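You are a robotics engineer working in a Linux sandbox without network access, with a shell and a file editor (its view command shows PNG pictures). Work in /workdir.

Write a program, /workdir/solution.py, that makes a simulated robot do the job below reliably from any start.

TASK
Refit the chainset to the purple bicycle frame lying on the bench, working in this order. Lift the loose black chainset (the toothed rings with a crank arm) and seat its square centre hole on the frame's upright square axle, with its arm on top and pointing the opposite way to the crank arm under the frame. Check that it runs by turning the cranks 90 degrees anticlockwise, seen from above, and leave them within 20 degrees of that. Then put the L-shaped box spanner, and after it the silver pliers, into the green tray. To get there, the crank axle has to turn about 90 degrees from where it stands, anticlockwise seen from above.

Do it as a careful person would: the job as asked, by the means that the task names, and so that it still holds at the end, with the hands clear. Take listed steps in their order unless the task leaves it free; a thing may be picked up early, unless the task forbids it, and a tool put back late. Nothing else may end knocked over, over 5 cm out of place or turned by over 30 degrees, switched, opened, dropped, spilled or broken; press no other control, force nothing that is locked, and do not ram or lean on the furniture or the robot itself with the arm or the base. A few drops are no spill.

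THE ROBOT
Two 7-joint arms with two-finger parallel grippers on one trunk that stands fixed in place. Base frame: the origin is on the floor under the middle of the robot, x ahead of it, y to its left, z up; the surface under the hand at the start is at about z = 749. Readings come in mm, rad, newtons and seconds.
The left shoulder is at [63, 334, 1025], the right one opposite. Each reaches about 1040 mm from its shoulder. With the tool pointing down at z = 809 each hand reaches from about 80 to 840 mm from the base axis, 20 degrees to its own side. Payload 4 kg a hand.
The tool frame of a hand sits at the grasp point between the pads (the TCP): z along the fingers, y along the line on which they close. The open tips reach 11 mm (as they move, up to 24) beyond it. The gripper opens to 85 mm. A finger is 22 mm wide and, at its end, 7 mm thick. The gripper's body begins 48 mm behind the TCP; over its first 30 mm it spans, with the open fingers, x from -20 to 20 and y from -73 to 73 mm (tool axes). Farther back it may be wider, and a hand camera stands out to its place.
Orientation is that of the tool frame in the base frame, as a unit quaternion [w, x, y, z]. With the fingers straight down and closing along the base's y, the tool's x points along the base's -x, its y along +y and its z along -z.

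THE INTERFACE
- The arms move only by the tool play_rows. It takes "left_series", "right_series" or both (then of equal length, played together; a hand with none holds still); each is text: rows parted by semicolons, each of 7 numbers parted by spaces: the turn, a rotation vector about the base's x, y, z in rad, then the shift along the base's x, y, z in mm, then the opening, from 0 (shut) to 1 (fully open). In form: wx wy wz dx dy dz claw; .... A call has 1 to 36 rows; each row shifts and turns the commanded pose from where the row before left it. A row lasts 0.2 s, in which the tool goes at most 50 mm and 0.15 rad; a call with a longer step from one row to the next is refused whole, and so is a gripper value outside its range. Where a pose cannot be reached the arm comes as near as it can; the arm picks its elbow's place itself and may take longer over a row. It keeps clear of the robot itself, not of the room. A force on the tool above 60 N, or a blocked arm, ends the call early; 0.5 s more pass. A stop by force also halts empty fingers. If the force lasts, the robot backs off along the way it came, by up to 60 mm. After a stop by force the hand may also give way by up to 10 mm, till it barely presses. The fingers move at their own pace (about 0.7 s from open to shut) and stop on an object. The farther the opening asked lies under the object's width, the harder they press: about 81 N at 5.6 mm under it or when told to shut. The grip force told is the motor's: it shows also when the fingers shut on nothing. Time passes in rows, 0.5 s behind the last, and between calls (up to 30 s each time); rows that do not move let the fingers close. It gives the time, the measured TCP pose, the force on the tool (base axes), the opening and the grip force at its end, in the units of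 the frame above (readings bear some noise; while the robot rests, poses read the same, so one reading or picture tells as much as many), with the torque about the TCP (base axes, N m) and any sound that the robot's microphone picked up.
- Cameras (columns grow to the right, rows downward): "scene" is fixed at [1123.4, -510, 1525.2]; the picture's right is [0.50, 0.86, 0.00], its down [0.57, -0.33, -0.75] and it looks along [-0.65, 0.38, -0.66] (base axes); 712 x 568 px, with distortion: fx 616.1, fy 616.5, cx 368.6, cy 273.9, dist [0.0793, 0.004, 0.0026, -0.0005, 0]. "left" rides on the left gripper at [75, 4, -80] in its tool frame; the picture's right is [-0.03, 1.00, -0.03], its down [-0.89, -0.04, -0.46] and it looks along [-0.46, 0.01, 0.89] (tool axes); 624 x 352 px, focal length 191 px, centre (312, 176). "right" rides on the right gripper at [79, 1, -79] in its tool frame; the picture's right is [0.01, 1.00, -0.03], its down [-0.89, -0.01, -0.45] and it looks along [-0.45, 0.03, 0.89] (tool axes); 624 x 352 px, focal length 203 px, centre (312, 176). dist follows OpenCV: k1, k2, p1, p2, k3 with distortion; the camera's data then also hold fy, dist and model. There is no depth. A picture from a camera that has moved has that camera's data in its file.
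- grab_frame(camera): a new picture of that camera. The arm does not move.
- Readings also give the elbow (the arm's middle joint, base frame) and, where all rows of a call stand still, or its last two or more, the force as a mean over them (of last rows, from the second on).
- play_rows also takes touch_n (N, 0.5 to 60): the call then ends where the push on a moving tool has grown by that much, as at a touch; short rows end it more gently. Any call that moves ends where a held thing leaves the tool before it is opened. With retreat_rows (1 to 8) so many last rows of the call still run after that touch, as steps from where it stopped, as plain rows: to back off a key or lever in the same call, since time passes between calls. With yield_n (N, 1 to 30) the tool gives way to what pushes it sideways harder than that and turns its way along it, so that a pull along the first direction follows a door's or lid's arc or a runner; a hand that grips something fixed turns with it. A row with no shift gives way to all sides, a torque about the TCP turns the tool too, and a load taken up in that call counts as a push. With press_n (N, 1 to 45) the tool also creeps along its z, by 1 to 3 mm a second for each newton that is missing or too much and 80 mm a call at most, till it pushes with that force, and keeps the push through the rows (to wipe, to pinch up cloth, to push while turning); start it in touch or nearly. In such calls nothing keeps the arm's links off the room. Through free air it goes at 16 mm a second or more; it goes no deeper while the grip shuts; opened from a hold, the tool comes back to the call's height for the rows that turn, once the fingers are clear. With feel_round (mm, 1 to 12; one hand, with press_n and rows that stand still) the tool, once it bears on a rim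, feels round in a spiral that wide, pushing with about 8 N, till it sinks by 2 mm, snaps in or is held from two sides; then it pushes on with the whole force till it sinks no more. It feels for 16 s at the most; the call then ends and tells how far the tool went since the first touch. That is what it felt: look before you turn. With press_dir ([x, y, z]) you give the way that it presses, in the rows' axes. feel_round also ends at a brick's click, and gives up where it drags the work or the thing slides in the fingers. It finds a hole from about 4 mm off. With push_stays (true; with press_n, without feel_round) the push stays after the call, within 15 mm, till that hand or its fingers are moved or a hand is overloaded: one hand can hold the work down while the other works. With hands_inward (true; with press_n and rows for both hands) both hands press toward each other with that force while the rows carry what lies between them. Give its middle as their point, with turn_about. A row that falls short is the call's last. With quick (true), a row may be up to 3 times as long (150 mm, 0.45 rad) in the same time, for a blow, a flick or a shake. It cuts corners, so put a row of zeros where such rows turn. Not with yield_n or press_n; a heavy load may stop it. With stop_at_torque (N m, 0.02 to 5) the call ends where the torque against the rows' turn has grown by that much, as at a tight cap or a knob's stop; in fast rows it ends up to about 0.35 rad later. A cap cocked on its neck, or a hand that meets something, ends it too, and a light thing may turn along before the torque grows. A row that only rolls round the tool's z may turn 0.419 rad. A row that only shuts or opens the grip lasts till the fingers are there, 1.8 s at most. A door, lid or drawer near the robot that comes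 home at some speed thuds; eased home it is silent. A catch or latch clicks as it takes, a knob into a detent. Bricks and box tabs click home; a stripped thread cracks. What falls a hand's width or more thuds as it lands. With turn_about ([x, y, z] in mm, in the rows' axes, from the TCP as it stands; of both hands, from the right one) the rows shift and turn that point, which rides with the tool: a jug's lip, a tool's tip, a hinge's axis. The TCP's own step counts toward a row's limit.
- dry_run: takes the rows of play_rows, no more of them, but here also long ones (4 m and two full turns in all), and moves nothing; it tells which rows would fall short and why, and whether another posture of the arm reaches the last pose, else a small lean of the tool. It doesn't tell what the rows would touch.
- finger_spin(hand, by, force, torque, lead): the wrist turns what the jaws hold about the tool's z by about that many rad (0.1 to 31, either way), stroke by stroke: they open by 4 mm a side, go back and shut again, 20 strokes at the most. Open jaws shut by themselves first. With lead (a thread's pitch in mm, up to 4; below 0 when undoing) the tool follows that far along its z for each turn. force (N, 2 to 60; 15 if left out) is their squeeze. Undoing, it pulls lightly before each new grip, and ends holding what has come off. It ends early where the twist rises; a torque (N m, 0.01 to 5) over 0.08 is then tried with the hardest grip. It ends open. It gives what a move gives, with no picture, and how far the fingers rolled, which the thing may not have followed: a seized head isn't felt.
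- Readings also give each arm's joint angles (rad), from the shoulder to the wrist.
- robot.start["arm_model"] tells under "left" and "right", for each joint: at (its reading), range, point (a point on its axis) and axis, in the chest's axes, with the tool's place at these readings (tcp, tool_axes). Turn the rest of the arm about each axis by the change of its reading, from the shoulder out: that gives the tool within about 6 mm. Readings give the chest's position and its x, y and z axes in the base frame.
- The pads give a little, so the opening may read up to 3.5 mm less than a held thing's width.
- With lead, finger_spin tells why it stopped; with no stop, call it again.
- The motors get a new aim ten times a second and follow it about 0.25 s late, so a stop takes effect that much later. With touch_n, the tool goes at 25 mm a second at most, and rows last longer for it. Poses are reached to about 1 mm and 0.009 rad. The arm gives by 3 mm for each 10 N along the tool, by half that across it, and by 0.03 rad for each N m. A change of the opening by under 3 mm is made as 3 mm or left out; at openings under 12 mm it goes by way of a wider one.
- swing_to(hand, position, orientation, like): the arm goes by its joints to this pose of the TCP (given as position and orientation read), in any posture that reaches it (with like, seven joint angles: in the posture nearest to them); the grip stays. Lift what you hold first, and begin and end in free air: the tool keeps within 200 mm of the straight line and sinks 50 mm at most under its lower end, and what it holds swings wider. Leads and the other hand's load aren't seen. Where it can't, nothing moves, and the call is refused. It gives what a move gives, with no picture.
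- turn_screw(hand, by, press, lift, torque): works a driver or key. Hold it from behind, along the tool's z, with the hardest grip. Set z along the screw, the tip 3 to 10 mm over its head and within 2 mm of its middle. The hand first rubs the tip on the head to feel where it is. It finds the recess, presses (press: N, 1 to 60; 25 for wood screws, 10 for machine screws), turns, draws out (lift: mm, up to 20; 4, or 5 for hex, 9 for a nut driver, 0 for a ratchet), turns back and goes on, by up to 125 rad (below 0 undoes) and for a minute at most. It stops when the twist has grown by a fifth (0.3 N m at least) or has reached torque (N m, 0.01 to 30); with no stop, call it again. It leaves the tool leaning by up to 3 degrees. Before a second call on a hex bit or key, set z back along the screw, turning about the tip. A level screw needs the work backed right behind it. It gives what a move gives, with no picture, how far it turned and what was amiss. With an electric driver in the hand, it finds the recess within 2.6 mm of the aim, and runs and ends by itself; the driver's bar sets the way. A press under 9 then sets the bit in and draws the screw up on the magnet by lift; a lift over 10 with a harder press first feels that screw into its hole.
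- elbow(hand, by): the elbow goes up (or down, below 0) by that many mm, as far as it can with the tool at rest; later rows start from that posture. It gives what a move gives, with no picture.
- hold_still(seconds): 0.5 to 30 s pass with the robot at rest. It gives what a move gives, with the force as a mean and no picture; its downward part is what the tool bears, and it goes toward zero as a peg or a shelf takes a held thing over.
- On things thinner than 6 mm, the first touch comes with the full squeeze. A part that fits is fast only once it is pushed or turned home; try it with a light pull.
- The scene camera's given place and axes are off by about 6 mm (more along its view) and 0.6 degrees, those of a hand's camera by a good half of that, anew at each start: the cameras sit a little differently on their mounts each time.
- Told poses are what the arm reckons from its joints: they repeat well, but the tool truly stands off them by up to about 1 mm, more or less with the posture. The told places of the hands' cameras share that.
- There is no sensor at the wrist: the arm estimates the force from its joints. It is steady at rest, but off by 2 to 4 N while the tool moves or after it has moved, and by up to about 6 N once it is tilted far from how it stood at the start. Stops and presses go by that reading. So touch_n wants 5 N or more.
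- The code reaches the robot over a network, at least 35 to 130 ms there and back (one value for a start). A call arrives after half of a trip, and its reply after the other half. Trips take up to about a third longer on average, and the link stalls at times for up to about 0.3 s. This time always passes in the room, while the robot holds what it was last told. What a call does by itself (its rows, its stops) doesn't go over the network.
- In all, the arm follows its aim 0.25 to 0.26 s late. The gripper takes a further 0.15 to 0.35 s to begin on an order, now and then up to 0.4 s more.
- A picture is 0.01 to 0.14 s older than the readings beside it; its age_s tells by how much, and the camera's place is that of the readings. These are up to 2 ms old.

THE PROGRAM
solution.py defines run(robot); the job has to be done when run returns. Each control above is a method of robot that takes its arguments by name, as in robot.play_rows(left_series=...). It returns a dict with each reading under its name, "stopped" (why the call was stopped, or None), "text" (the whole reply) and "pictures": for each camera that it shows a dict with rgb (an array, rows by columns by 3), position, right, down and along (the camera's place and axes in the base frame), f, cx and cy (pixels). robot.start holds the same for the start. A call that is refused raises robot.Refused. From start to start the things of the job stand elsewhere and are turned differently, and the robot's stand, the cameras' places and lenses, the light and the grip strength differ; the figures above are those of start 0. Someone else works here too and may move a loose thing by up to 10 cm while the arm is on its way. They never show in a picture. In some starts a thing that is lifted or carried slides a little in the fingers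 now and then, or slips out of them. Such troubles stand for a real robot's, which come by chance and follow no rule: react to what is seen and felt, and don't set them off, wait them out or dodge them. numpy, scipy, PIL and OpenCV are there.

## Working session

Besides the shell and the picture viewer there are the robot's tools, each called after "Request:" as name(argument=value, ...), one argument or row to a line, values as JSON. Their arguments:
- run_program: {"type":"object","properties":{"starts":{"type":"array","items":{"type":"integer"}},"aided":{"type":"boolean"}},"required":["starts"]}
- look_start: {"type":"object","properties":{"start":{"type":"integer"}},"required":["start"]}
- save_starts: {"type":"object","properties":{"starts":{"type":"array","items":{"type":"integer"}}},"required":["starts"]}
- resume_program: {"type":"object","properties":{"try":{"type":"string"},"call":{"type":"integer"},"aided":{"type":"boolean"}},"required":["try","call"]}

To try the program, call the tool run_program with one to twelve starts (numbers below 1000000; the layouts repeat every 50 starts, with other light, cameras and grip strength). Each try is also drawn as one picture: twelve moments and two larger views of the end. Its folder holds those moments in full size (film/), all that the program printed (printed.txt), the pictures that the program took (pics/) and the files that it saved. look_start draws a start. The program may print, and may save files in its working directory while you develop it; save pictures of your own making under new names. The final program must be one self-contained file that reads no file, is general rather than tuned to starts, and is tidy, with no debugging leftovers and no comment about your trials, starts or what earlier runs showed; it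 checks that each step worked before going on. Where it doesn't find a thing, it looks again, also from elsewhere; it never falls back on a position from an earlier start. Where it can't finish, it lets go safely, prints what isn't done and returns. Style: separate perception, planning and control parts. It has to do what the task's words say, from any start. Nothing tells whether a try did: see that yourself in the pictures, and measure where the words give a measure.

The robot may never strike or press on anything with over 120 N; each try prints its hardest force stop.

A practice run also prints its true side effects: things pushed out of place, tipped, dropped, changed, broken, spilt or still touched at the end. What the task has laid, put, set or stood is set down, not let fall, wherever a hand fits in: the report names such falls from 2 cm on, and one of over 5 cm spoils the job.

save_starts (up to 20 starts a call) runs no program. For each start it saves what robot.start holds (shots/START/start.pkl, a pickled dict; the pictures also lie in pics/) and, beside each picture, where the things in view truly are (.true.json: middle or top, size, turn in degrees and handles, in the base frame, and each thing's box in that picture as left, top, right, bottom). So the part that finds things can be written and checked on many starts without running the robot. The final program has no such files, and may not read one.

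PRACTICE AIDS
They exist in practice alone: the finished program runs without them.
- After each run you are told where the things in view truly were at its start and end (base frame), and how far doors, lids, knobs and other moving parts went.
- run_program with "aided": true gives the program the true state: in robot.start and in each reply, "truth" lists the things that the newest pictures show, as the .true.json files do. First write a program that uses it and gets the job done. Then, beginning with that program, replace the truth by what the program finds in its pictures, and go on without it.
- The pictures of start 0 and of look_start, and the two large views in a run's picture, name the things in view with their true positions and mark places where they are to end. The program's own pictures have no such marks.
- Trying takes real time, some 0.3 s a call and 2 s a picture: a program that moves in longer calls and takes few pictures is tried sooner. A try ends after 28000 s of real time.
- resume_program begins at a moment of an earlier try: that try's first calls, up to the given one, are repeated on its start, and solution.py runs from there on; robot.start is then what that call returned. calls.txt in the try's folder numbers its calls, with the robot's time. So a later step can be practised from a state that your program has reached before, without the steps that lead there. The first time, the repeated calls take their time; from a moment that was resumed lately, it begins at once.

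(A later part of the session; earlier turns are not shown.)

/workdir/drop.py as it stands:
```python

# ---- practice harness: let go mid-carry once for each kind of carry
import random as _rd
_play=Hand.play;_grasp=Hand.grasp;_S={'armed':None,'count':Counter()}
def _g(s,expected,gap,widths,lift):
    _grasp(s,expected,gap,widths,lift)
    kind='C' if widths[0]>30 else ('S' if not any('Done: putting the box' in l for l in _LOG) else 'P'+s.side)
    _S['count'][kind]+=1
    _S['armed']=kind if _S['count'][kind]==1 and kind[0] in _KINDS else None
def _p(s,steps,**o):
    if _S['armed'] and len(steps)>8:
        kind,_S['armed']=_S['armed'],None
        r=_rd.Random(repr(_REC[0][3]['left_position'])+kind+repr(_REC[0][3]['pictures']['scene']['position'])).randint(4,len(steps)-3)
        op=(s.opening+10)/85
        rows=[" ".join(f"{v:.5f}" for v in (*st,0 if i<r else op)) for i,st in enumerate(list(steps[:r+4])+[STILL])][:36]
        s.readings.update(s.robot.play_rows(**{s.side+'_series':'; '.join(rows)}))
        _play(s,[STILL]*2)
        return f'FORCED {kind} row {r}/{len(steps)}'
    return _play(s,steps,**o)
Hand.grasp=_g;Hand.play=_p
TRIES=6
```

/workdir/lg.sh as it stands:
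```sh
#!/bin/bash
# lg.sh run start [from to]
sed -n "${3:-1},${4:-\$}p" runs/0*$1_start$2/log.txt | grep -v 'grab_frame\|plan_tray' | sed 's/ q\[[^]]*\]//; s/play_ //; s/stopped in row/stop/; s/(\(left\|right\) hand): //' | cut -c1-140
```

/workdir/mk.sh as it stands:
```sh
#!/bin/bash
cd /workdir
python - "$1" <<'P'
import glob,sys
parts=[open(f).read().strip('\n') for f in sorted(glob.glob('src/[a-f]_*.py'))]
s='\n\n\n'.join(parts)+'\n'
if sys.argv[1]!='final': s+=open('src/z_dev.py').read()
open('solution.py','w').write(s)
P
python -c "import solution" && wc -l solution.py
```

View /workdir/runs/023_start56/film.png

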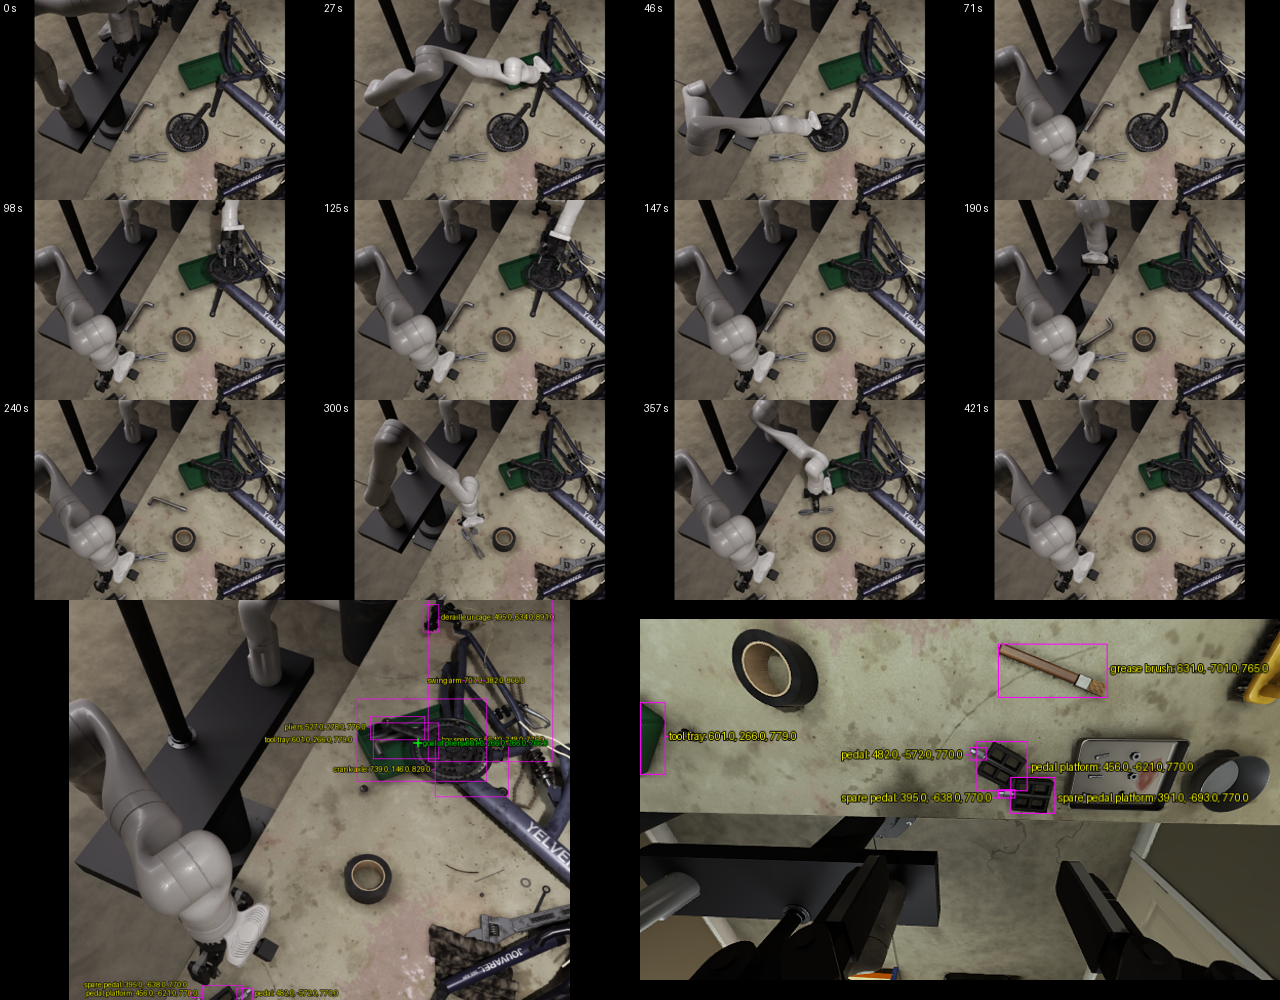

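```bash
cd /workdir && python3 - <<'E'
s=open('drop.py').read()
s=s.replace("_S['count'][kind]==1 and","_S['count'][kind]<=(2 if kind=='S' else 1) and")
s=s.replace("        op=(s.opening","        if kind=='S' and _S['count'][kind]==1: r=3+r%5\n        op=(s.opening")
s=s.replace("""        s.readings.update(s.robot.play_rows(**{s.side+'_series':'; '.join(rows)}))""","""        s.readings.update(s.robot.play_rows(**{s.side+'_series':'; '.join(rows)}))""")
s=s.replace("TRIES=6","TRIES=7")
open('drop.py','w').write(s)
E
./mk.sh; cat drop.py >> solution.py; echo "_KINDS='SP'" >> solution.py; python3 -c "import solution"
```

```text
1607 solution.py
```

Request:
run_program(
  starts=[50,59,72,63,54,66,73,52],
  aided=true,
)

```text
start 50: the program ran to its end; ended at 433 s after 198 calls; force stops 0; side effects: box spanner was dropped, not set down; box spanner was let fall 5 cm into its place; picture: runs/024_start50/film.png
truly, at the start (base frame, mm): crank axle middle [691.0, 46.0, 816.0], turned to 0.3 degrees (shut 0.0, open 360.0); box spanner middle [356.0, -220.0, 762.0], turned -94.0 degrees; tool tray middle [400.0, 300.0, 769.0], turned 100.0 degrees; pliers middle [551.0, -436.0, 754.0], turned 141.0 degrees; crank bolt middle [512.0, 17.0, 761.0], turned -86.0 degrees; chainset middle [628.0, -167.0, 823.0], turned -75.0 degrees; pliers handle middle [549.0, -444.0, 754.0], turned to -0.0 degrees (shut -6.0, open 32.0); duct tape middle [646.0, -235.0, 773.0], turned -75.0 degrees; swing arm middle [697.0, 328.0, 852.0], turned to -0.0 degrees (shut 0.0, open 4.0)
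truly, at the end (base frame, mm): crank axle middle [731.0, 91.0, 816.0], turned to 95.9 degrees (shut 0.0, open 360.0); box spanner middle [413.0, -229.0, 778.0], turned -104.0 degrees; tool tray middle [400.0, 300.0, 769.0], turned 100.0 degrees; pliers middle [551.0, -436.0, 754.0], turned 141.0 degrees; derailleur cage middle [484.0, 580.0, 875.0], turned to -0.0 degrees (shut 0.0, open 70.0); pedal middle [525.0, -699.0, 760.0], turned 0.0 degrees; pliers handle middle [549.0, -444.0, 754.0], turned to -0.0 degrees (shut -6.0, open 32.0); spare pedal middle [368.0, -665.0, 760.0], turned -1.0 degrees; swing arm middle [697.0, 328.0, 852.0], turned to -0.0 degrees (shut 0.0, open 4.0); pedal platform middle [526.0, -754.0, 760.0], turned to 0.0 degrees (shut 0.0, open 360.0); spare pedal platform middle [367.0, -721.0, 760.0], turned to 0.0 degrees (shut 0.0, open 360.0)
truly, parts that move: crank axle turns from 0 (shut) to 360 (open) degrees: 0.3 at the start, 0.3 to 95.9 on the way, 95.9 at the end; pliers handle turns from -6 (shut) to 32 (open) degrees: -0 at the start, -0 to -0 on the way, -0 at the end; swing arm turns from 0 (shut) to 4 (open) degrees: -0 at the start, -0 to -0 on the way, -0 at the end; pedal platform turns from 0 (shut) to 360 (open) degrees: 0 at the start, 0 to 0 on the way, 0 at the end; spare pedal platform turns from 0 (shut) to 360 (open) degrees: 0 at the start, 0 to 0 on the way, 0 at the end; derailleur cage turns from 0 (shut) to 70 (open) degrees: -0 at the start, -0 to -0 on the way, -0 at the end; ninth length of chain turns from -100 (shut) to 100 (open) degrees: -0 at the start, -0 to -0 on the way, -0 at the end; tenth length of chain turns from -100 (shut) to 100 (open) degrees: -0 at the start, -0 to -0 on the way, -0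 at the end
Done: getting the arms ready
Done: seating the chainset
Done: turning the cranks
Setback: the left arm stopped: FORCED S row 4/24
Setback: the box spanner is nowhere to be seen
Setback: the box spanner is nowhere to be seen
Setback: the box spanner is nowhere to be seen
Setback: the box spanner is nowhere to be seen
Setback: the box spanner is nowhere to be seen
Setback: the box spanner is nowhere to be seen
NOT done: putting the box spanner into the tray
NOT done: putting the pliers into the tray

start 59: the program ran to its end; ended at 290 s after 132 calls; force stops 0; side effects: pliers on the floor; picture: runs/024_start59/film.png
truly, at the start (base frame, mm): crank axle middle [650.0, -7.0, 815.0], turned to 4.4 degrees (shut 0.0, open 360.0); box spanner middle [286.0, -252.0, 760.0], turned -99.0 degrees; tool tray middle [470.0, 205.0, 767.0], turned 150.0 degrees; pliers middle [341.0, -563.0, 752.0], turned 45.0 degrees; chainset middle [558.0, -200.0, 821.0], turned -94.0 degrees; duct tape middle [547.0, -266.0, 771.0], turned -98.0 degrees; crank bolt middle [444.0, -47.0, 759.0], turned -90.0 degrees; pliers handle middle [332.0, -560.0, 753.0], turned to -0.0 degrees (shut -6.0, open 32.0)
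truly, at the end (base frame, mm): crank axle middle [693.0, 35.0, 815.0], turned to 95.3 degrees (shut 0.0, open 360.0); box spanner middle [455.0, 203.0, 764.0], turned -30.0 degrees; tool tray middle [470.0, 205.0, 767.0], turned 150.0 degrees; derailleur cage middle [500.0, 548.0, 873.0], turned to -0.0 degrees (shut 0.0, open 70.0); pedal middle [340.0, -660.0, 758.0], turned 22.0 degrees; bearing cone middle [662.0, -646.0, 754.0], turned 56.0 degrees; pedal platform middle [361.0, -711.0, 758.0], turned to 0.0 degrees (shut 0.0, open 360.0)
truly, parts that move: crank axle turns from 0 (shut) to 360 (open) degrees: 4.4 at the start, 3.8 to 95.3 on the way, 95.3 at the end; pliers handle turns from -6 (shut) to 32 (open) degrees: -0 at the start, -1.3 to -0 on the way, -1.3 at the end; pedal platform turns from 0 (shut) to 360 (open) degrees: 0 at the start, 0 to 0 on the way, 0 at the end; swing arm turns from 0 (shut) to 4 (open) degrees: -0 at the start, -0 to -0 on the way, -0 at the end; derailleur cage turns from 0 (shut) to 70 (open) degrees: -0 at the start, -0 to -0 on the way, -0 at the end; ninth length of chain turns from -100 (shut) to 100 (open) degrees: -0 at the start, -0 to -0 on the way, -0 at the end; tenth length of chain turns from -100 (shut) to 100 (open) degrees: -0 at the start, -0 to -0 on the way, -0 at the end; eighth length of chain turns from -100 (shut) to 100 (open) degrees: 0 at the start, 0 to 0 on the way, 0 at the end
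Done: getting the arms ready
Done: seating the chainset
Done: turning the cranks
Setback: the left arm stopped: FORCED S row 5/30
Setback: the left arm stopped: FORCED S row 7/30
Done: putting the box spanner into the tray
Setback: the right arm stopped: FORCED Pright row 22/36
Done: putting the pliers into the tray

start 72: the program ran to its end; ended at 309 s after 155 calls; force stops 0; side effects: crank bolt tipped; crank bolt was pushed out of place; box spanner was dropped, not set down; box spanner was let fall 8 cm into its place; picture: runs/024_start72/film.png
truly, at the start (base frame, mm): crank axle middle [733.0, 101.0, 812.0], turned to 4.4 degrees (shut 0.0, open 360.0); box spanner middle [406.0, -187.0, 757.0], turned -92.0 degrees; tool tray middle [541.0, 180.0, 765.0], turned -178.0 degrees; pliers middle [568.0, -433.0, 750.0], turned 58.0 degrees; chainset middle [646.0, -124.0, 818.0], turned -101.0 degrees; crank bolt middle [549.0, 51.0, 756.0], turned -84.0 degrees; duct tape middle [643.0, -187.0, 769.0], turned -99.0 degrees
truly, at the end (base frame, mm): crank axle middle [769.0, 147.0, 812.0], turned to 96.7 degrees (shut 0.0, open 360.0); box spanner middle [553.0, 199.0, 761.0], turned -13.0 degrees; tool tray middle [541.0, 178.0, 765.0], turned -177.0 degrees; pliers middle [501.0, 154.0, 754.0], turned 67.0 degrees; derailleur cage middle [514.0, 631.0, 870.0], turned to -0.0 degrees (shut 0.0, open 70.0); spare pedal middle [449.0, -655.0, 756.0], turned -2.0 degrees; pedal middle [595.0, -670.0, 756.0], turned -46.0 degrees; swing arm middle [732.0, 383.0, 848.0], turned to -0.0 degrees (shut 0.0, open 4.0); pedal platform middle [555.0, -708.0, 756.0], turned to 0.0 degrees (shut 0.0, open 360.0); spare pedal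 platform middle [447.0, -711.0, 756.0], turned to 0.0 degrees (shut 0.0, open 360.0)
truly, parts that move: crank axle turns from 0 (shut) to 360 (open) degrees: 4.4 at the start, 4.4 to 96.7 on the way, 96.7 at the end; pliers handle turns from -6 (shut) to 32 (open) degrees: -0 at the start, -6 to -0 on the way, -5.9 at the end; pedal platform turns from 0 (shut) to 360 (open) degrees: 0 at the start, 0 to 0 on the way, 0 at the end; spare pedal platform turns from 0 (shut) to 360 (open) degrees: 0 at the start, 0 to 0 on the way, 0 at the end; swing arm turns from 0 (shut) to 4 (open) degrees: -0 at the start, -0 to -0 on the way, -0 at the end; eighth length of chain turns from -100 (shut) to 100 (open) degrees: 0 at the start, 0 to 0 on the way, 0 at the end; ninth length of chain turns from -100 (shut) to 100 (open) degrees: -0 at the start, -0 to -0 on the way, -0 at the end; twelfth length of chain turns from -100 (shut) to 100 (open) degrees: 0 at the start, 0 to 0 on the way, 0 at the end
Done: getting the arms ready
Done: seating the chainset
Done: turning the cranks
Setback: the fingers shut to 0 mm, which does not fit the thing
Setback: the right arm stopped: FORCED S row 3/20
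Setback: the right arm stopped: FORCED S row 15/20
Done: putting the box spanner into the tray
Setback: the right arm stopped: FORCED Pright row 14/22
Done: putting the pliers into the tray

start 63: the program ran to its end; ended at 520 s after 240 calls; force stops 0; side effects: box spanner was dropped, not set down; pliers was dropped, not set down; box spanner was let fall 7 cm into its place; pliers was let fall 5 cm into its place; picture: runs/024_start63/film.png
truly, at the start (base frame, mm): crank axle middle [667.0, -49.0, 814.0], turned to 4.5 degrees (shut 0.0, open 360.0); box spanner middle [299.0, -288.0, 759.0], turned -100.0 degrees; tool tray middle [356.0, 48.0, 766.0], turned -99.0 degrees; pliers middle [439.0, -524.0, 751.0], turned -71.0 degrees; chainset middle [567.0, -258.0, 820.0], turned -99.0 degrees; duct tape middle [557.0, -324.0, 770.0], turned -95.0 degrees; pliers handle middle [445.0, -517.0, 751.0], turned to -0.0 degrees (shut -6.0, open 32.0); crank bolt middle [459.0, -80.0, 758.0], turned -92.0 degrees
truly, at the end (base frame, mm): crank axle middle [709.0, -8.0, 813.0], turned to 97.3 degrees (shut 0.0, open 360.0); box spanner middle [324.0, 29.0, 779.0], turned -97.0 degrees; tool tray middle [355.0, 49.0, 766.0], turned -99.0 degrees; pliers middle [388.0, -60.0, 776.0], turned -16.0 degrees; derailleur cage middle [522.0, 506.0, 872.0], turned to -0.0 degrees (shut 0.0, open 70.0); bearing cone middle [643.0, -707.0, 752.0], turned -53.0 degrees
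truly, parts that move: crank axle turns from 0 (shut) to 360 (open) degrees: 4.5 at the start, 4.5 to 97.3 on the way, 97.3 at the end; pliers handle turns from -6 (shut) to 32 (open) degrees: -0 at the start, -6 to -0 on the way, -6 at the end; swing arm turns from 0 (shut) to 4 (open) degrees: -0 at the start, -0 to -0 on the way, -0 at the end; derailleur cage turns from 0 (shut) to 70 (open) degrees: -0 at the start, -0 to -0 on the way, -0 at the end; ninth length of chain turns from -100 (shut) to 100 (open) degrees: -0 at the start, -0 to -0 on the way, -0 at the end; tenth length of chain turns from -100 (shut) to 100 (open) degrees: -0 at the start, -0 to -0 on the way, -0 at the end; eighth length of chain turns from -100 (shut) to 100 (open) degrees: 0 at the start, 0 to 0 on the way, 0 at the end; eleventh length of chain turns from -100 (shut) to 100 (open) degrees: 0 at the start, 0 to 0 on the way, 0 at the end
Done: getting the arms ready
Done: seating the chainset
Done: turning the cranks
Setback: the left arm stopped: FORCED S row 3/19
Setback: the left arm stopped: FORCED S row 15/18
Setback: the box spanner is nowhere to be seen
Setback: the box spanner is no longer where it was seen
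Done: putting the box spanner into the tray
Setback: the right arm stopped: FORCED Pright row 20/25
Setback: the fingers met something on the way down
Setback: the fingers met something on the way down
Setback: the fingers met something on the way down
Setback: the fingers met something on the way down
Setback: the fingers met something on the way down
Setback: the fingers met something on the way down
NOT done: putting the pliers into the tray

start 54: the program ran to its end; ended at 364 s after 188 calls; force stops 0; side effects: none; picture: runs/024_start54/film.png
truly, at the start (base frame, mm): crank axle middle [725.0, 35.0, 823.0], turned to 4.4 degrees (shut 0.0, open 360.0); box spanner middle [383.0, -244.0, 768.0], turned -94.0 degrees; tool tray middle [566.0, 244.0, 775.0], turned 178.0 degrees; pliers middle [490.0, -522.0, 760.0], turned 40.0 degrees; crank bolt middle [542.0, -9.0, 767.0], turned -94.0 degrees; swing arm middle [735.0, 317.0, 859.0], turned to -0.0 degrees (shut 0.0, open 4.0); chainset middle [650.0, -170.0, 829.0], turned -78.0 degrees
truly, at the end (base frame, mm): crank axle middle [763.0, 82.0, 822.0], turned to 99.8 degrees (shut 0.0, open 360.0); box spanner middle [533.0, 299.0, 772.0], turned 166.0 degrees; tool tray middle [566.0, 244.0, 775.0], turned 178.0 degrees; pliers middle [540.0, 221.0, 764.0], turned 87.0 degrees; derailleur cage middle [528.0, 574.0, 881.0], turned to -0.0 degrees (shut 0.0, open 70.0); spare pedal middle [395.0, -658.0, 766.0], turned -40.0 degrees; pedal middle [526.0, -717.0, 766.0], turned -4.0 degrees; spare pedal platform middle [359.0, -701.0, 766.0], turned to 0.0 degrees (shut 0.0, open 360.0); grease brush middle [625.0, -709.0, 761.0], turned -47.0 degrees; pedal platform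 middle [521.0, -772.0, 766.0], turned to 0.0 degrees (shut 0.0, open 360.0); swing arm middle [735.0, 317.0, 858.0], turned to -0.0 degrees (shut 0.0, open 4.0)
truly, parts that move: crank axle turns from 0 (shut) to 360 (open) degrees: 4.4 at the start, 4.4 to 99.8 on the way, 99.8 at the end; swing arm turns from 0 (shut) to 4 (open) degrees: -0 at the start, -0 to -0 on the way, -0 at the end; pliers handle turns from -6 (shut) to 32 (open) degrees: -0 at the start, -6 to 25 on the way, -6 at the end; spare pedal platform turns from 0 (shut) to 360 (open) degrees: 0 at the start, 0 to 0 on the way, 0 at the end; pedal platform turns from 0 (shut) to 360 (open) degrees: 0 at the start, 0 to 0 on the way, 0 at the end; derailleur cage turns from 0 (shut) to 70 (open) degrees: -0 at the start, -0 to -0 on the way, -0 at the end; ninth length of chain turns from -100 (shut) to 100 (open) degrees: -0 at the start, -0 to -0 on the way, -0 at the end; tenth length of chain turns from -100 (shut) to 100 (open) degrees: -0 at the start, -0 to -0 on the way, -0 at the end
Done: getting the arms ready
Done: seating the chainset
Done: turning the cranks
Setback: the left arm stopped: FORCED S row 7/26
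Setback: the left arm stopped: FORCED S row 19/23
Done: putting the box spanner into the tray
Setback: the right arm stopped: FORCED Pright row 4/16
Setback: the left arm stopped: FORCED Pleft row 5/29
Done: putting the pliers into the tray

start 66: the program ran to its end; ended at 477 s after 223 calls; force stops 0; side effects: crank bolt tipped; crank bolt was pushed out of place; picture: runs/024_start66/film.png
truly, at the start (base frame, mm): crank axle middle [687.0, 73.0, 824.0], turned to -0.1 degrees (shut 0.0, open 360.0); box spanner middle [340.0, -194.0, 769.0], turned -96.0 degrees; tool tray middle [536.0, 273.0, 776.0], turned -17.0 degrees; pliers middle [412.0, -502.0, 761.0], turned 27.0 degrees; crank bolt middle [494.0, 18.0, 768.0], turned -87.0 degrees; chainset middle [602.0, -173.0, 830.0], turned -78.0 degrees; swing arm middle [705.0, 354.0, 859.0], turned to -0.0 degrees (shut 0.0, open 4.0)
truly, at the end (base frame, mm): crank axle middle [728.0, 112.0, 823.0], turned to 91.3 degrees (shut 0.0, open 360.0); box spanner middle [511.0, 235.0, 773.0], turned 175.0 degrees; tool tray middle [537.0, 276.0, 776.0], turned -17.0 degrees; pliers middle [509.0, 313.0, 765.0], turned -105.0 degrees; pedal middle [423.0, -684.0, 767.0], turned 53.0 degrees; swing arm middle [705.0, 354.0, 859.0], turned to -0.0 degrees (shut 0.0, open 4.0); pedal platform middle [468.0, -717.0, 767.0], turned to 0.0 degrees (shut 0.0, open 360.0); spare pedal middle [362.0, -683.0, 767.0], turned -2.0 degrees; grease brush middle [621.0, -696.0, 762.0], turned -71.0 degrees; spare pedal platform middle [361.0, -738.0, 767.0], turned to 0.0 degrees (shut 0.0, open 360.0)
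truly, parts that move: crank axle turns from 0 (shut) to 360 (open) degrees: -0.1 at the start, -0.5 to 91.3 on the way, 91.3 at the end; swing arm turns from 0 (shut) to 4 (open) degrees: -0 at the start, -0 to -0 on the way, -0 at the end; pliers handle turns from -6 (shut) to 32 (open) degrees: -0 at the start, -6 to -0 on the way, -6 at the end; pedal platform turns from 0 (shut) to 360 (open) degrees: 0 at the start, 0 to 0 on the way, 0 at the end; spare pedal platform turns from 0 (shut) to 360 (open) degrees: 0 at the start, 0 to 0 on the way, 0 at the end; ninth length of chain turns from -100 (shut) to 100 (open) degrees: -0 at the start, -0 to -0 on the way, -0 at the end; tenth length of chain turns from -100 (shut) to 100 (open) degrees: -0 at the start, -0 to -0 on the way, -0 at the end; eighth length of chain turns from -100 (shut) to 100 (open) degrees: 0 at the start, 0 to 0 on the way, 0 at the end
Done: getting the arms ready
Done: seating the chainset
Done: turning the cranks
Setback: the left arm stopped: FORCED S row 3/27
Setback: the left arm stopped: FORCED S row 20/26
Setback: the right arm stopped: stopped in row 4 (right hand): the held thing left the tool; the commanded pose is now the measured one
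Done: putting the box spanner into the tray
Setback: the right arm stopped: FORCED Pright row 4/16
Setback: the left arm stopped: FORCED Pleft row 4/25
Done: putting the pliers into the tray

start 73: the program ran to its end; ended at 627 s after 289 calls; force stops 0; side effects: bike frame was pushed out of place; picture: runs/024_start73/film.png
truly, at the start (base frame, mm): crank axle middle [663.0, -49.0, 808.0], turned to 4.5 degrees (shut 0.0, open 360.0); box spanner middle [295.0, -288.0, 753.0], turned -101.0 degrees; tool tray middle [553.0, 158.0, 761.0], turned -3.0 degrees; pliers middle [353.0, -468.0, 746.0], turned -84.0 degrees; chainset middle [563.0, -246.0, 814.0], turned -101.0 degrees; duct tape middle [543.0, -323.0, 765.0], turned -104.0 degrees; pliers handle middle [361.0, -464.0, 746.0], turned to -0.0 degrees (shut -6.0, open 32.0); swing arm middle [700.0, 231.0, 844.0], turned to -0.0 degrees (shut 0.0, open 4.0); crank bolt middle [461.0, -63.0, 752.0], turned -92.0 degrees
truly, at the end (base frame, mm): crank axle middle [739.0, 74.0, 808.0], turned to 104.0 degrees (shut 0.0, open 360.0); box spanner middle [503.0, 180.0, 757.0], turned 165.0 degrees; tool tray middle [553.0, 158.0, 761.0], turned -3.0 degrees; pliers middle [487.0, 155.0, 750.0], turned 64.0 degrees; derailleur cage middle [602.0, 599.0, 867.0], turned to -0.0 degrees (shut 0.0, open 70.0)
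truly, parts that move: crank axle turns from 0 (shut) to 360 (open) degrees: 4.5 at the start, -12.9 to 104 on the way, 104 at the end; pliers handle turns from -6 (shut) to 32 (open) degrees: -0 at the start, -6 to -0 on the way, -6 at the end; swing arm turns from 0 (shut) to 4 (open) degrees: -0 at the start, -0 to -0 on the way, -0 at the end; derailleur cage turns from 0 (shut) to 70 (open) degrees: -0 at the start, -0 to -0 on the way, -0 at the end; ninth length of chain turns from -100 (shut) to 100 (open) degrees: -0 at the start, -0 to -0 on the way, -0 at the end; tenth length of chain turns from -100 (shut) to 100 (open) degrees: -0 at the start, -0 to -0 on the way, -0 at the end; eighth length of chain turns from -100 (shut) to 100 (open) degrees: 0 at the start, 0 to 0 on the way, 0 at the end; eleventh length of chain turns from -100 (shut) to 100 (open) degrees: 0 at the start, 0 to 0 on the way, 0 at the end
Done: getting the arms ready
Setback: the chainset is no longer in the fingers as it was taken
Setback: the right arm fell short of its goal
Setback: the axle is not where the frame was seen
Setback: the axle stands so that the chainset needs another grip
Done: seating the chainset
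Done: turning the cranks
Setback: the left arm stopped: FORCED S row 4/28
Setback: the box spanner is no longer where it was seen
Setback: the right arm stopped: FORCED S row 39/44
Setback: the box spanner is no longer where it was seen
Setback: the box spanner is no longer where it was seen
Done: putting the box spanner into the tray
Setback: the fingers shut to 0 mm, which does not fit the thing
Setback: the right arm stopped: FORCED Pright row 11/29
Done: putting the pliers into the tray

start 52: the program ran to its end; ended at 615 s after 304 calls; force stops 0; side effects: crank bolt tipped; crank bolt was pushed out of place; picture: runs/024_start52/film.png
truly, at the start (base frame, mm): crank axle middle [733.0, -6.0, 825.0], turned to 4.5 degrees (shut 0.0, open 360.0); box spanner middle [369.0, -252.0, 770.0], turned -99.0 degrees; tool tray middle [486.0, 380.0, 778.0], turned -103.0 degrees; pliers middle [458.0, -446.0, 763.0], turned -4.0 degrees; crank bolt middle [541.0, -27.0, 769.0], turned -98.0 degrees; chainset middle [645.0, -234.0, 831.0], turned -79.0 degrees; swing arm middle [765.0, 274.0, 861.0], turned to -0.0 degrees (shut 0.0, open 4.0); pliers handle middle [455.0, -438.0, 763.0], turned to -0.0 degrees (shut -6.0, open 32.0)
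truly, at the end (base frame, mm): crank axle middle [774.0, 38.0, 825.0], turned to 99.8 degrees (shut 0.0, open 360.0); box spanner middle [478.0, 369.0, 774.0], turned -103.0 degrees; tool tray middle [489.0, 382.0, 778.0], turned -103.0 degrees; pliers middle [508.0, 342.0, 766.0], turned -16.0 degrees; derailleur cage middle [579.0, 547.0, 883.0], turned to -0.0 degrees (shut 0.0, open 70.0); pedal middle [431.0, -665.0, 769.0], turned 50.0 degrees; pedal platform middle [473.0, -700.0, 769.0], turned to 0.0 degrees (shut 0.0, open 360.0); spare pedal middle [345.0, -626.0, 769.0], turned -49.0 degrees; grease brush middle [553.0, -727.0, 764.0], turned -70.0 degrees; spare pedal platform middle [303.0, -663.0, 769.0], turned to 0.0 degrees (shut 0.0, open 360.0); pliers handle middle [505.0, 335.0, 766.0], turned to -6.0 degrees (shut -6.0, open 32.0)
truly, parts that move: crank axle turns from 0 (shut) to 360 (open) degrees: 4.5 at the start, 4.5 to 99.8 on the way, 99.8 at the end; swing arm turns from 0 (shut) to 4 (open) degrees: -0 at the start, -0 to -0 on the way, -0 at the end; pliers handle turns from -6 (shut) to 32 (open) degrees: -0 at the start, -6 to 12.9 on the way, -6 at the end; pedal platform turns from 0 (shut) to 360 (open) degrees: 0 at the start, 0 to 0 on the way, 0 at the end; spare pedal platform turns from 0 (shut) to 360 (open) degrees: 0 at the start, 0 to 0 on the way, 0 at the end; derailleur cage turns from 0 (shut) to 70 (open) degrees: -0 at the start, -0 to -0 on the way, -0 at the end; ninth length of chain turns from -100 (shut) to 100 (open) degrees: -0 at the start, -0 to -0 on the way, -0 at the end; tenth length of chain turns from -100 (shut) to 100 (open) degrees: -0 at the start, -0 to -0 on the way, -0 at the end
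Done: getting the arms ready
Setback: the right arm stopped: stopped in row 6 (right hand): the held thing left the tool; the commanded pose is now the measured one
Setback: the right arm stopped: stopped in row 5 (right hand): the held thing left the tool; the commanded pose is now the measured one
Done: seating the chainset
Done: turning the cranks
Setback: the left arm stopped: FORCED S row 3/29
Setback: the left arm stopped: FORCED S row 20/28
Done: putting the box spanner into the tray
Setback: the right arm stopped: FORCED Pright row 7/23
Setback: the left arm stopped: FORCED Pleft row 12/33
Setback: the left arm stopped: stopped in row 4 (left hand): the held thing left the tool; the commanded pose is now the measured one
Setback: the left arm stopped: stopped in row 14 (left hand): the held thing left the tool; the commanded pose is now the measured one
Done: putting the pliers into the tray
```

```bash
cd /workdir && ./lg.sh 24 73 1 95
```

```text
1 t3 r n8  (442.1 -378.0 1089.5 y-32.5 t0.3) op85.1 F[0.8, -0.6, 0.6]  
2 t6 l n8  (542.0 45.3 1133.2 y-33.5 t0.1) op85.1 F[0.7, 0.1, -0.6]  
3 t10 swing r n1  (499.4 -559.9 1149.6 y-0.2 t0.4) op85.1 F[-0.3, 0.3, -0.5]  
PRINT Done: getting the arms ready
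4 t13 l n13  (599.6 240.1 1129.7 y-89.6 t27.0) op85.1 F[1.7, -0.9, -1.3]  
    see_frame -> (663.3 -6.4 937.4 y-6.7 t0.0) s=0.50  0.4s
6 t15 l n9  (570.0 -61.1 1099.8 y-75.1 t26.9) op85.1 F[0.9, -1.0, 0.2]  
    see_chainset -> (557.0 -281.7 821.7 y73.4 t0.8) s=0.92  1.4s
    plan_hub_grip -> [right (-3.5 0.3 17.9 y-5.0 t34.0)]  0.1s
8 t21 l n17  (500.5 561.4 1150.6 y-0.0 t0.3) op85.1 F[1.1, -0.8, 1.1]  
9 t25 r n19  (633.0 -132.5 997.8 y76.6 t34.1) op85.1 F[1.1, -1.7, -0.4]  
11 t27 r n5  (692.8 -55.6 997.2 y76.3 t34.2) op85.1 F[0.3, -1.4, 0.8]  
13 t28 r n4  (663.0 -6.1 987.1 y76.6 t34.1) op85.1 F[0.6, -0.7, 0.1]  
    see_axle -> (663.3 -9.2 936.5 y-97.4 t0.0) s=0.94  1.2s
15 t33 r n15  (665.5 -8.6 988.2 y-13.7 t33.8) op85.1 F[-0.4, 0.7, 1.6]  
NOTE second -90 (663.8 -7.5 936.5 y-97.4 t0.0) s=0.84
17 t35 r n8  (664.2 -9.6 1015.5 y31.2 t25.1) op85.1 F[-0.1, -0.9, 0.1]  
18 t39 r n13  (555.2 -284.4 884.3 y69.1 t34.0) op85.1 F[0.7, -1.4, -1.0]  
    see_chainset_closely -> (555.2 -285.5 827.3 y72.5 t0.9) s=0.93  0.3s
20 t40 r n2  (554.3 -288.8 874.8 y66.8 t33.3) op85.1 F[1.0, 0.1, 1.2]  
21 t41 r n2  (554.3 -288.8 874.8 y66.8 t33.3) op53.1 F[1.0, 0.1, 1.1]  
22 t46 r n27 {'touch_n': 6} (554.9 -288.9 836.1 y67.7 t33.4) op53.1 F[-0.4, -1.7, 0.7] stop 18 the force on  
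23 t46 r n1  (554.7 -288.7 837.1 y67.7 t33.4) op53.1 F[-0.2, -1.3, -0.3]  
24 t48 r n2  (554.4 -288.8 838.5 y67.7 t33.4) op36.5 F[0.3, -1.4, 3.5]  
25 t54 r n22  (663.8 -11.8 1008.5 y77.2 t34.0) op36.0 F[0.7, -1.5, -8.1]  
26 t54 r n2  (663.6 -12.4 1005.9 y77.8 t34.0) op36.0 F[0.5, -0.6, -7.2]  
    rejected (663.7 -28.7 985.4 y90.0 t9.2) s=0.53
    see_chainset_closely -> None  3.5s
PRINT Setback: the chainset is no longer in the fingers as it was taken
28 t59 l n2  (500.6 561.1 1150.6 y-0.1 t0.3) op85.1 F[0.3, -1.2, -0.1]  
29 t60 r n2  (663.6 -12.3 1005.9 y77.8 t34.0) op36.0 F[0.6, -0.7, -7.5]  
30 t65 r n21  (554.4 -287.2 879.7 y67.7 t33.1) op36.0 F[1.3, -1.5, -8.6]  
31 t69 r n29 {'touch_n': 12} (554.3 -290.9 840.9 y67.4 t33.2) op35.5 F[0.4, -1.0, -6.1] stop 15 the force on  
32 t70 r n2  (554.4 -289.3 840.9 y67.4 t33.7) op51.2 F[0.4, -2.4, 1.1]  
33 t72 r n4  (554.2 -289.3 929.9 y67.4 t33.7) op51.2 F[1.3, -2.2, -0.6]  
34 t74 r n2  (554.2 -289.3 929.8 y67.5 t33.7) op85.1 F[1.2, -2.3, -0.3]  
35 t78 r n19  (499.9 -559.7 1149.2 y0.5 t0.3) op85.1 F[-0.8, 0.4, 0.3]  
36 t82 l n17  (570.3 -60.5 1099.9 y-74.8 t27.0) op85.1 F[0.8, 0.0, -1.2]  
    see_chainset -> (555.8 -289.0 821.6 y69.9 t1.1) s=0.89  1.4s
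    plan_hub_grip -> [right (-3.5 0.3 17.9 y-5.0 t34.0)]  0.1s
38 t88 l n17  (500.0 560.2 1150.0 y0.0 t0.4) op85.1 F[0.4, -0.9, 1.1]  
39 t92 r n19  (635.4 -135.3 990.0 y77.1 t34.1) op85.1 F[0.1, -1.6, 0.1]  
41 t94 r n5  (694.6 -56.4 989.9 y77.4 t33.9) op85.1 F[1.1, -2.5, -0.6]  
43 t95 r n4  (663.6 -8.2 980.3 y77.6 t33.9) op85.1 F[-0.2, -2.4, 0.6]  
    see_axle -> (666.1 -5.1 929.5 y-99.6 t0.0) s=0.94  1.3s
45 t100 r n15  (664.2 -1.8 980.7 y-12.4 t33.8) op85.1 F[1.1, -0.7, 0.3]  
NOTE second -90 (665.5 -5.2 929.5 y-99.6 t0.0) s=0.87
47 t102 r n8  (665.6 -5.6 1009.2 y32.8 t25.2) op85.1 F[-0.7, -1.1, 0.3]  
48 t106 r n13  (553.8 -291.6 883.8 y65.2 t34.6) op85.1 F[1.2, -1.6, 1.6]  
    see_chainset_closely -> (553.4 -292.6 820.7 y69.0 t0.8) s=0.82  0.2s
50 t107 r n2  (552.6 -295.7 867.9 y63.8 t33.4) op85.1 F[2.7, -1.7, 0.8]  
51 t108 r n2  (552.8 -295.7 869.0 y63.8 t33.4) op53.1 F[2.8, -1.4, 0.7]  
52 t112 r n27 {'touch_n': 6} (552.6 -296.0 836.3 y63.9 t33.5) op53.1 F[1.4, -0.6, 1.2] stop 14 the force on  
53 t112 r n1  (552.5 -295.9 838.2 y63.8 t33.4) op53.1 F[0.4, -0.5, -0.1]  
54 t114 r n2  (552.4 -296.2 838.6 y63.5 t33.6) op36.5 F[0.8, -1.6, 1.3]  
55 t119 r n23  (668.2 -18.3 1023.4 y75.2 t33.5) op36.0 F[-5.1, -19.2, 11.7]  
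56 t120 r n2  (668.7 -18.8 1022.9 y75.4 t33.7) op36.0 F[-8.2, -33.4, 28.9]  
57 t121 r n2  (658.3 6.6 983.5 y75.0 t33.9) op36.0 F[-3.2, -13.0, -2.0]  
PRINT Setback: the right arm fell short of its goal
58 t122 l n2  (499.9 559.3 1150.3 y-0.1 t0.3) op85.1 F[0.1, -1.8, -0.5]  
59 t123 r n2  (658.3 6.6 983.5 y75.0 t33.9) op36.0 F[-2.9, -12.6, -1.8]  
60 t129 r n23  (551.6 -289.0 876.5 y63.7 t34.3) op36.0 F[0.7, -0.9, -8.0]  
61 t130 r n2  (552.4 -296.6 878.6 y63.7 t33.7) op36.0 F[0.4, -1.5, -8.1]  
62 t132 r n28 {'touch_n': 12} (551.8 -296.6 855.9 y63.7 t33.7) op35.5 F[0.9, -1.2, -8.8] stop 8 the force on t 
63 t134 r n23 {'touch_n': 16} (551.7 -295.9 838.3 y63.5 t33.4) op35.5 F[-1.7, -1.0, -5.1] stop 10 the force on  
64 t136 r n2  (553.2 -295.3 839.0 y63.2 t33.4) op52.0 F[-2.0, -1.5, 1.3]  
65 t138 r n4  (552.6 -295.6 927.8 y63.2 t33.4) op52.0 F[0.4, -1.2, 0.5]  
66 t139 r n2  (552.6 -295.5 927.8 y63.2 t33.4) op85.1 F[0.2, -1.5, 0.8]  
67 t144 r n19  (500.7 -559.5 1150.3 y0.2 t0.1) op85.1 F[-0.1, 0.2, -0.3]  
68 t148 l n17  (569.5 -60.6 1100.2 y-75.1 t26.9) op85.1 F[-0.3, -2.0, -2.2]  
    see_chainset -> (553.2 -295.2 821.5 y64.0 t1.0) s=0.92  1.4s
    plan_hub_grip -> [right (-3.5 0.3 17.9 y-5.0 t34.0)]  0.1s
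70 t153 l n17  (499.5 560.8 1149.2 y0.0 t0.2) op85.1 F[0.4, -2.0, -0.4]  
71 t157 r n19  (632.2 -131.3 988.7 y75.2 t34.0) op85.1 F[1.2, -1.2, 0.4]  
73 t160 r n5  (694.1 -53.3 990.0 y75.2 t33.9) op85.1 F[-0.2, -1.9, 0.5]  
75 t161 r n4  (666.4 -5.4 980.1 y75.2 t33.9) op85.1 F[0.8, -1.8, 0.8]  
    rejected (640.2 -17.7 939.7 y-3.7 t0.0) s=0.26
```

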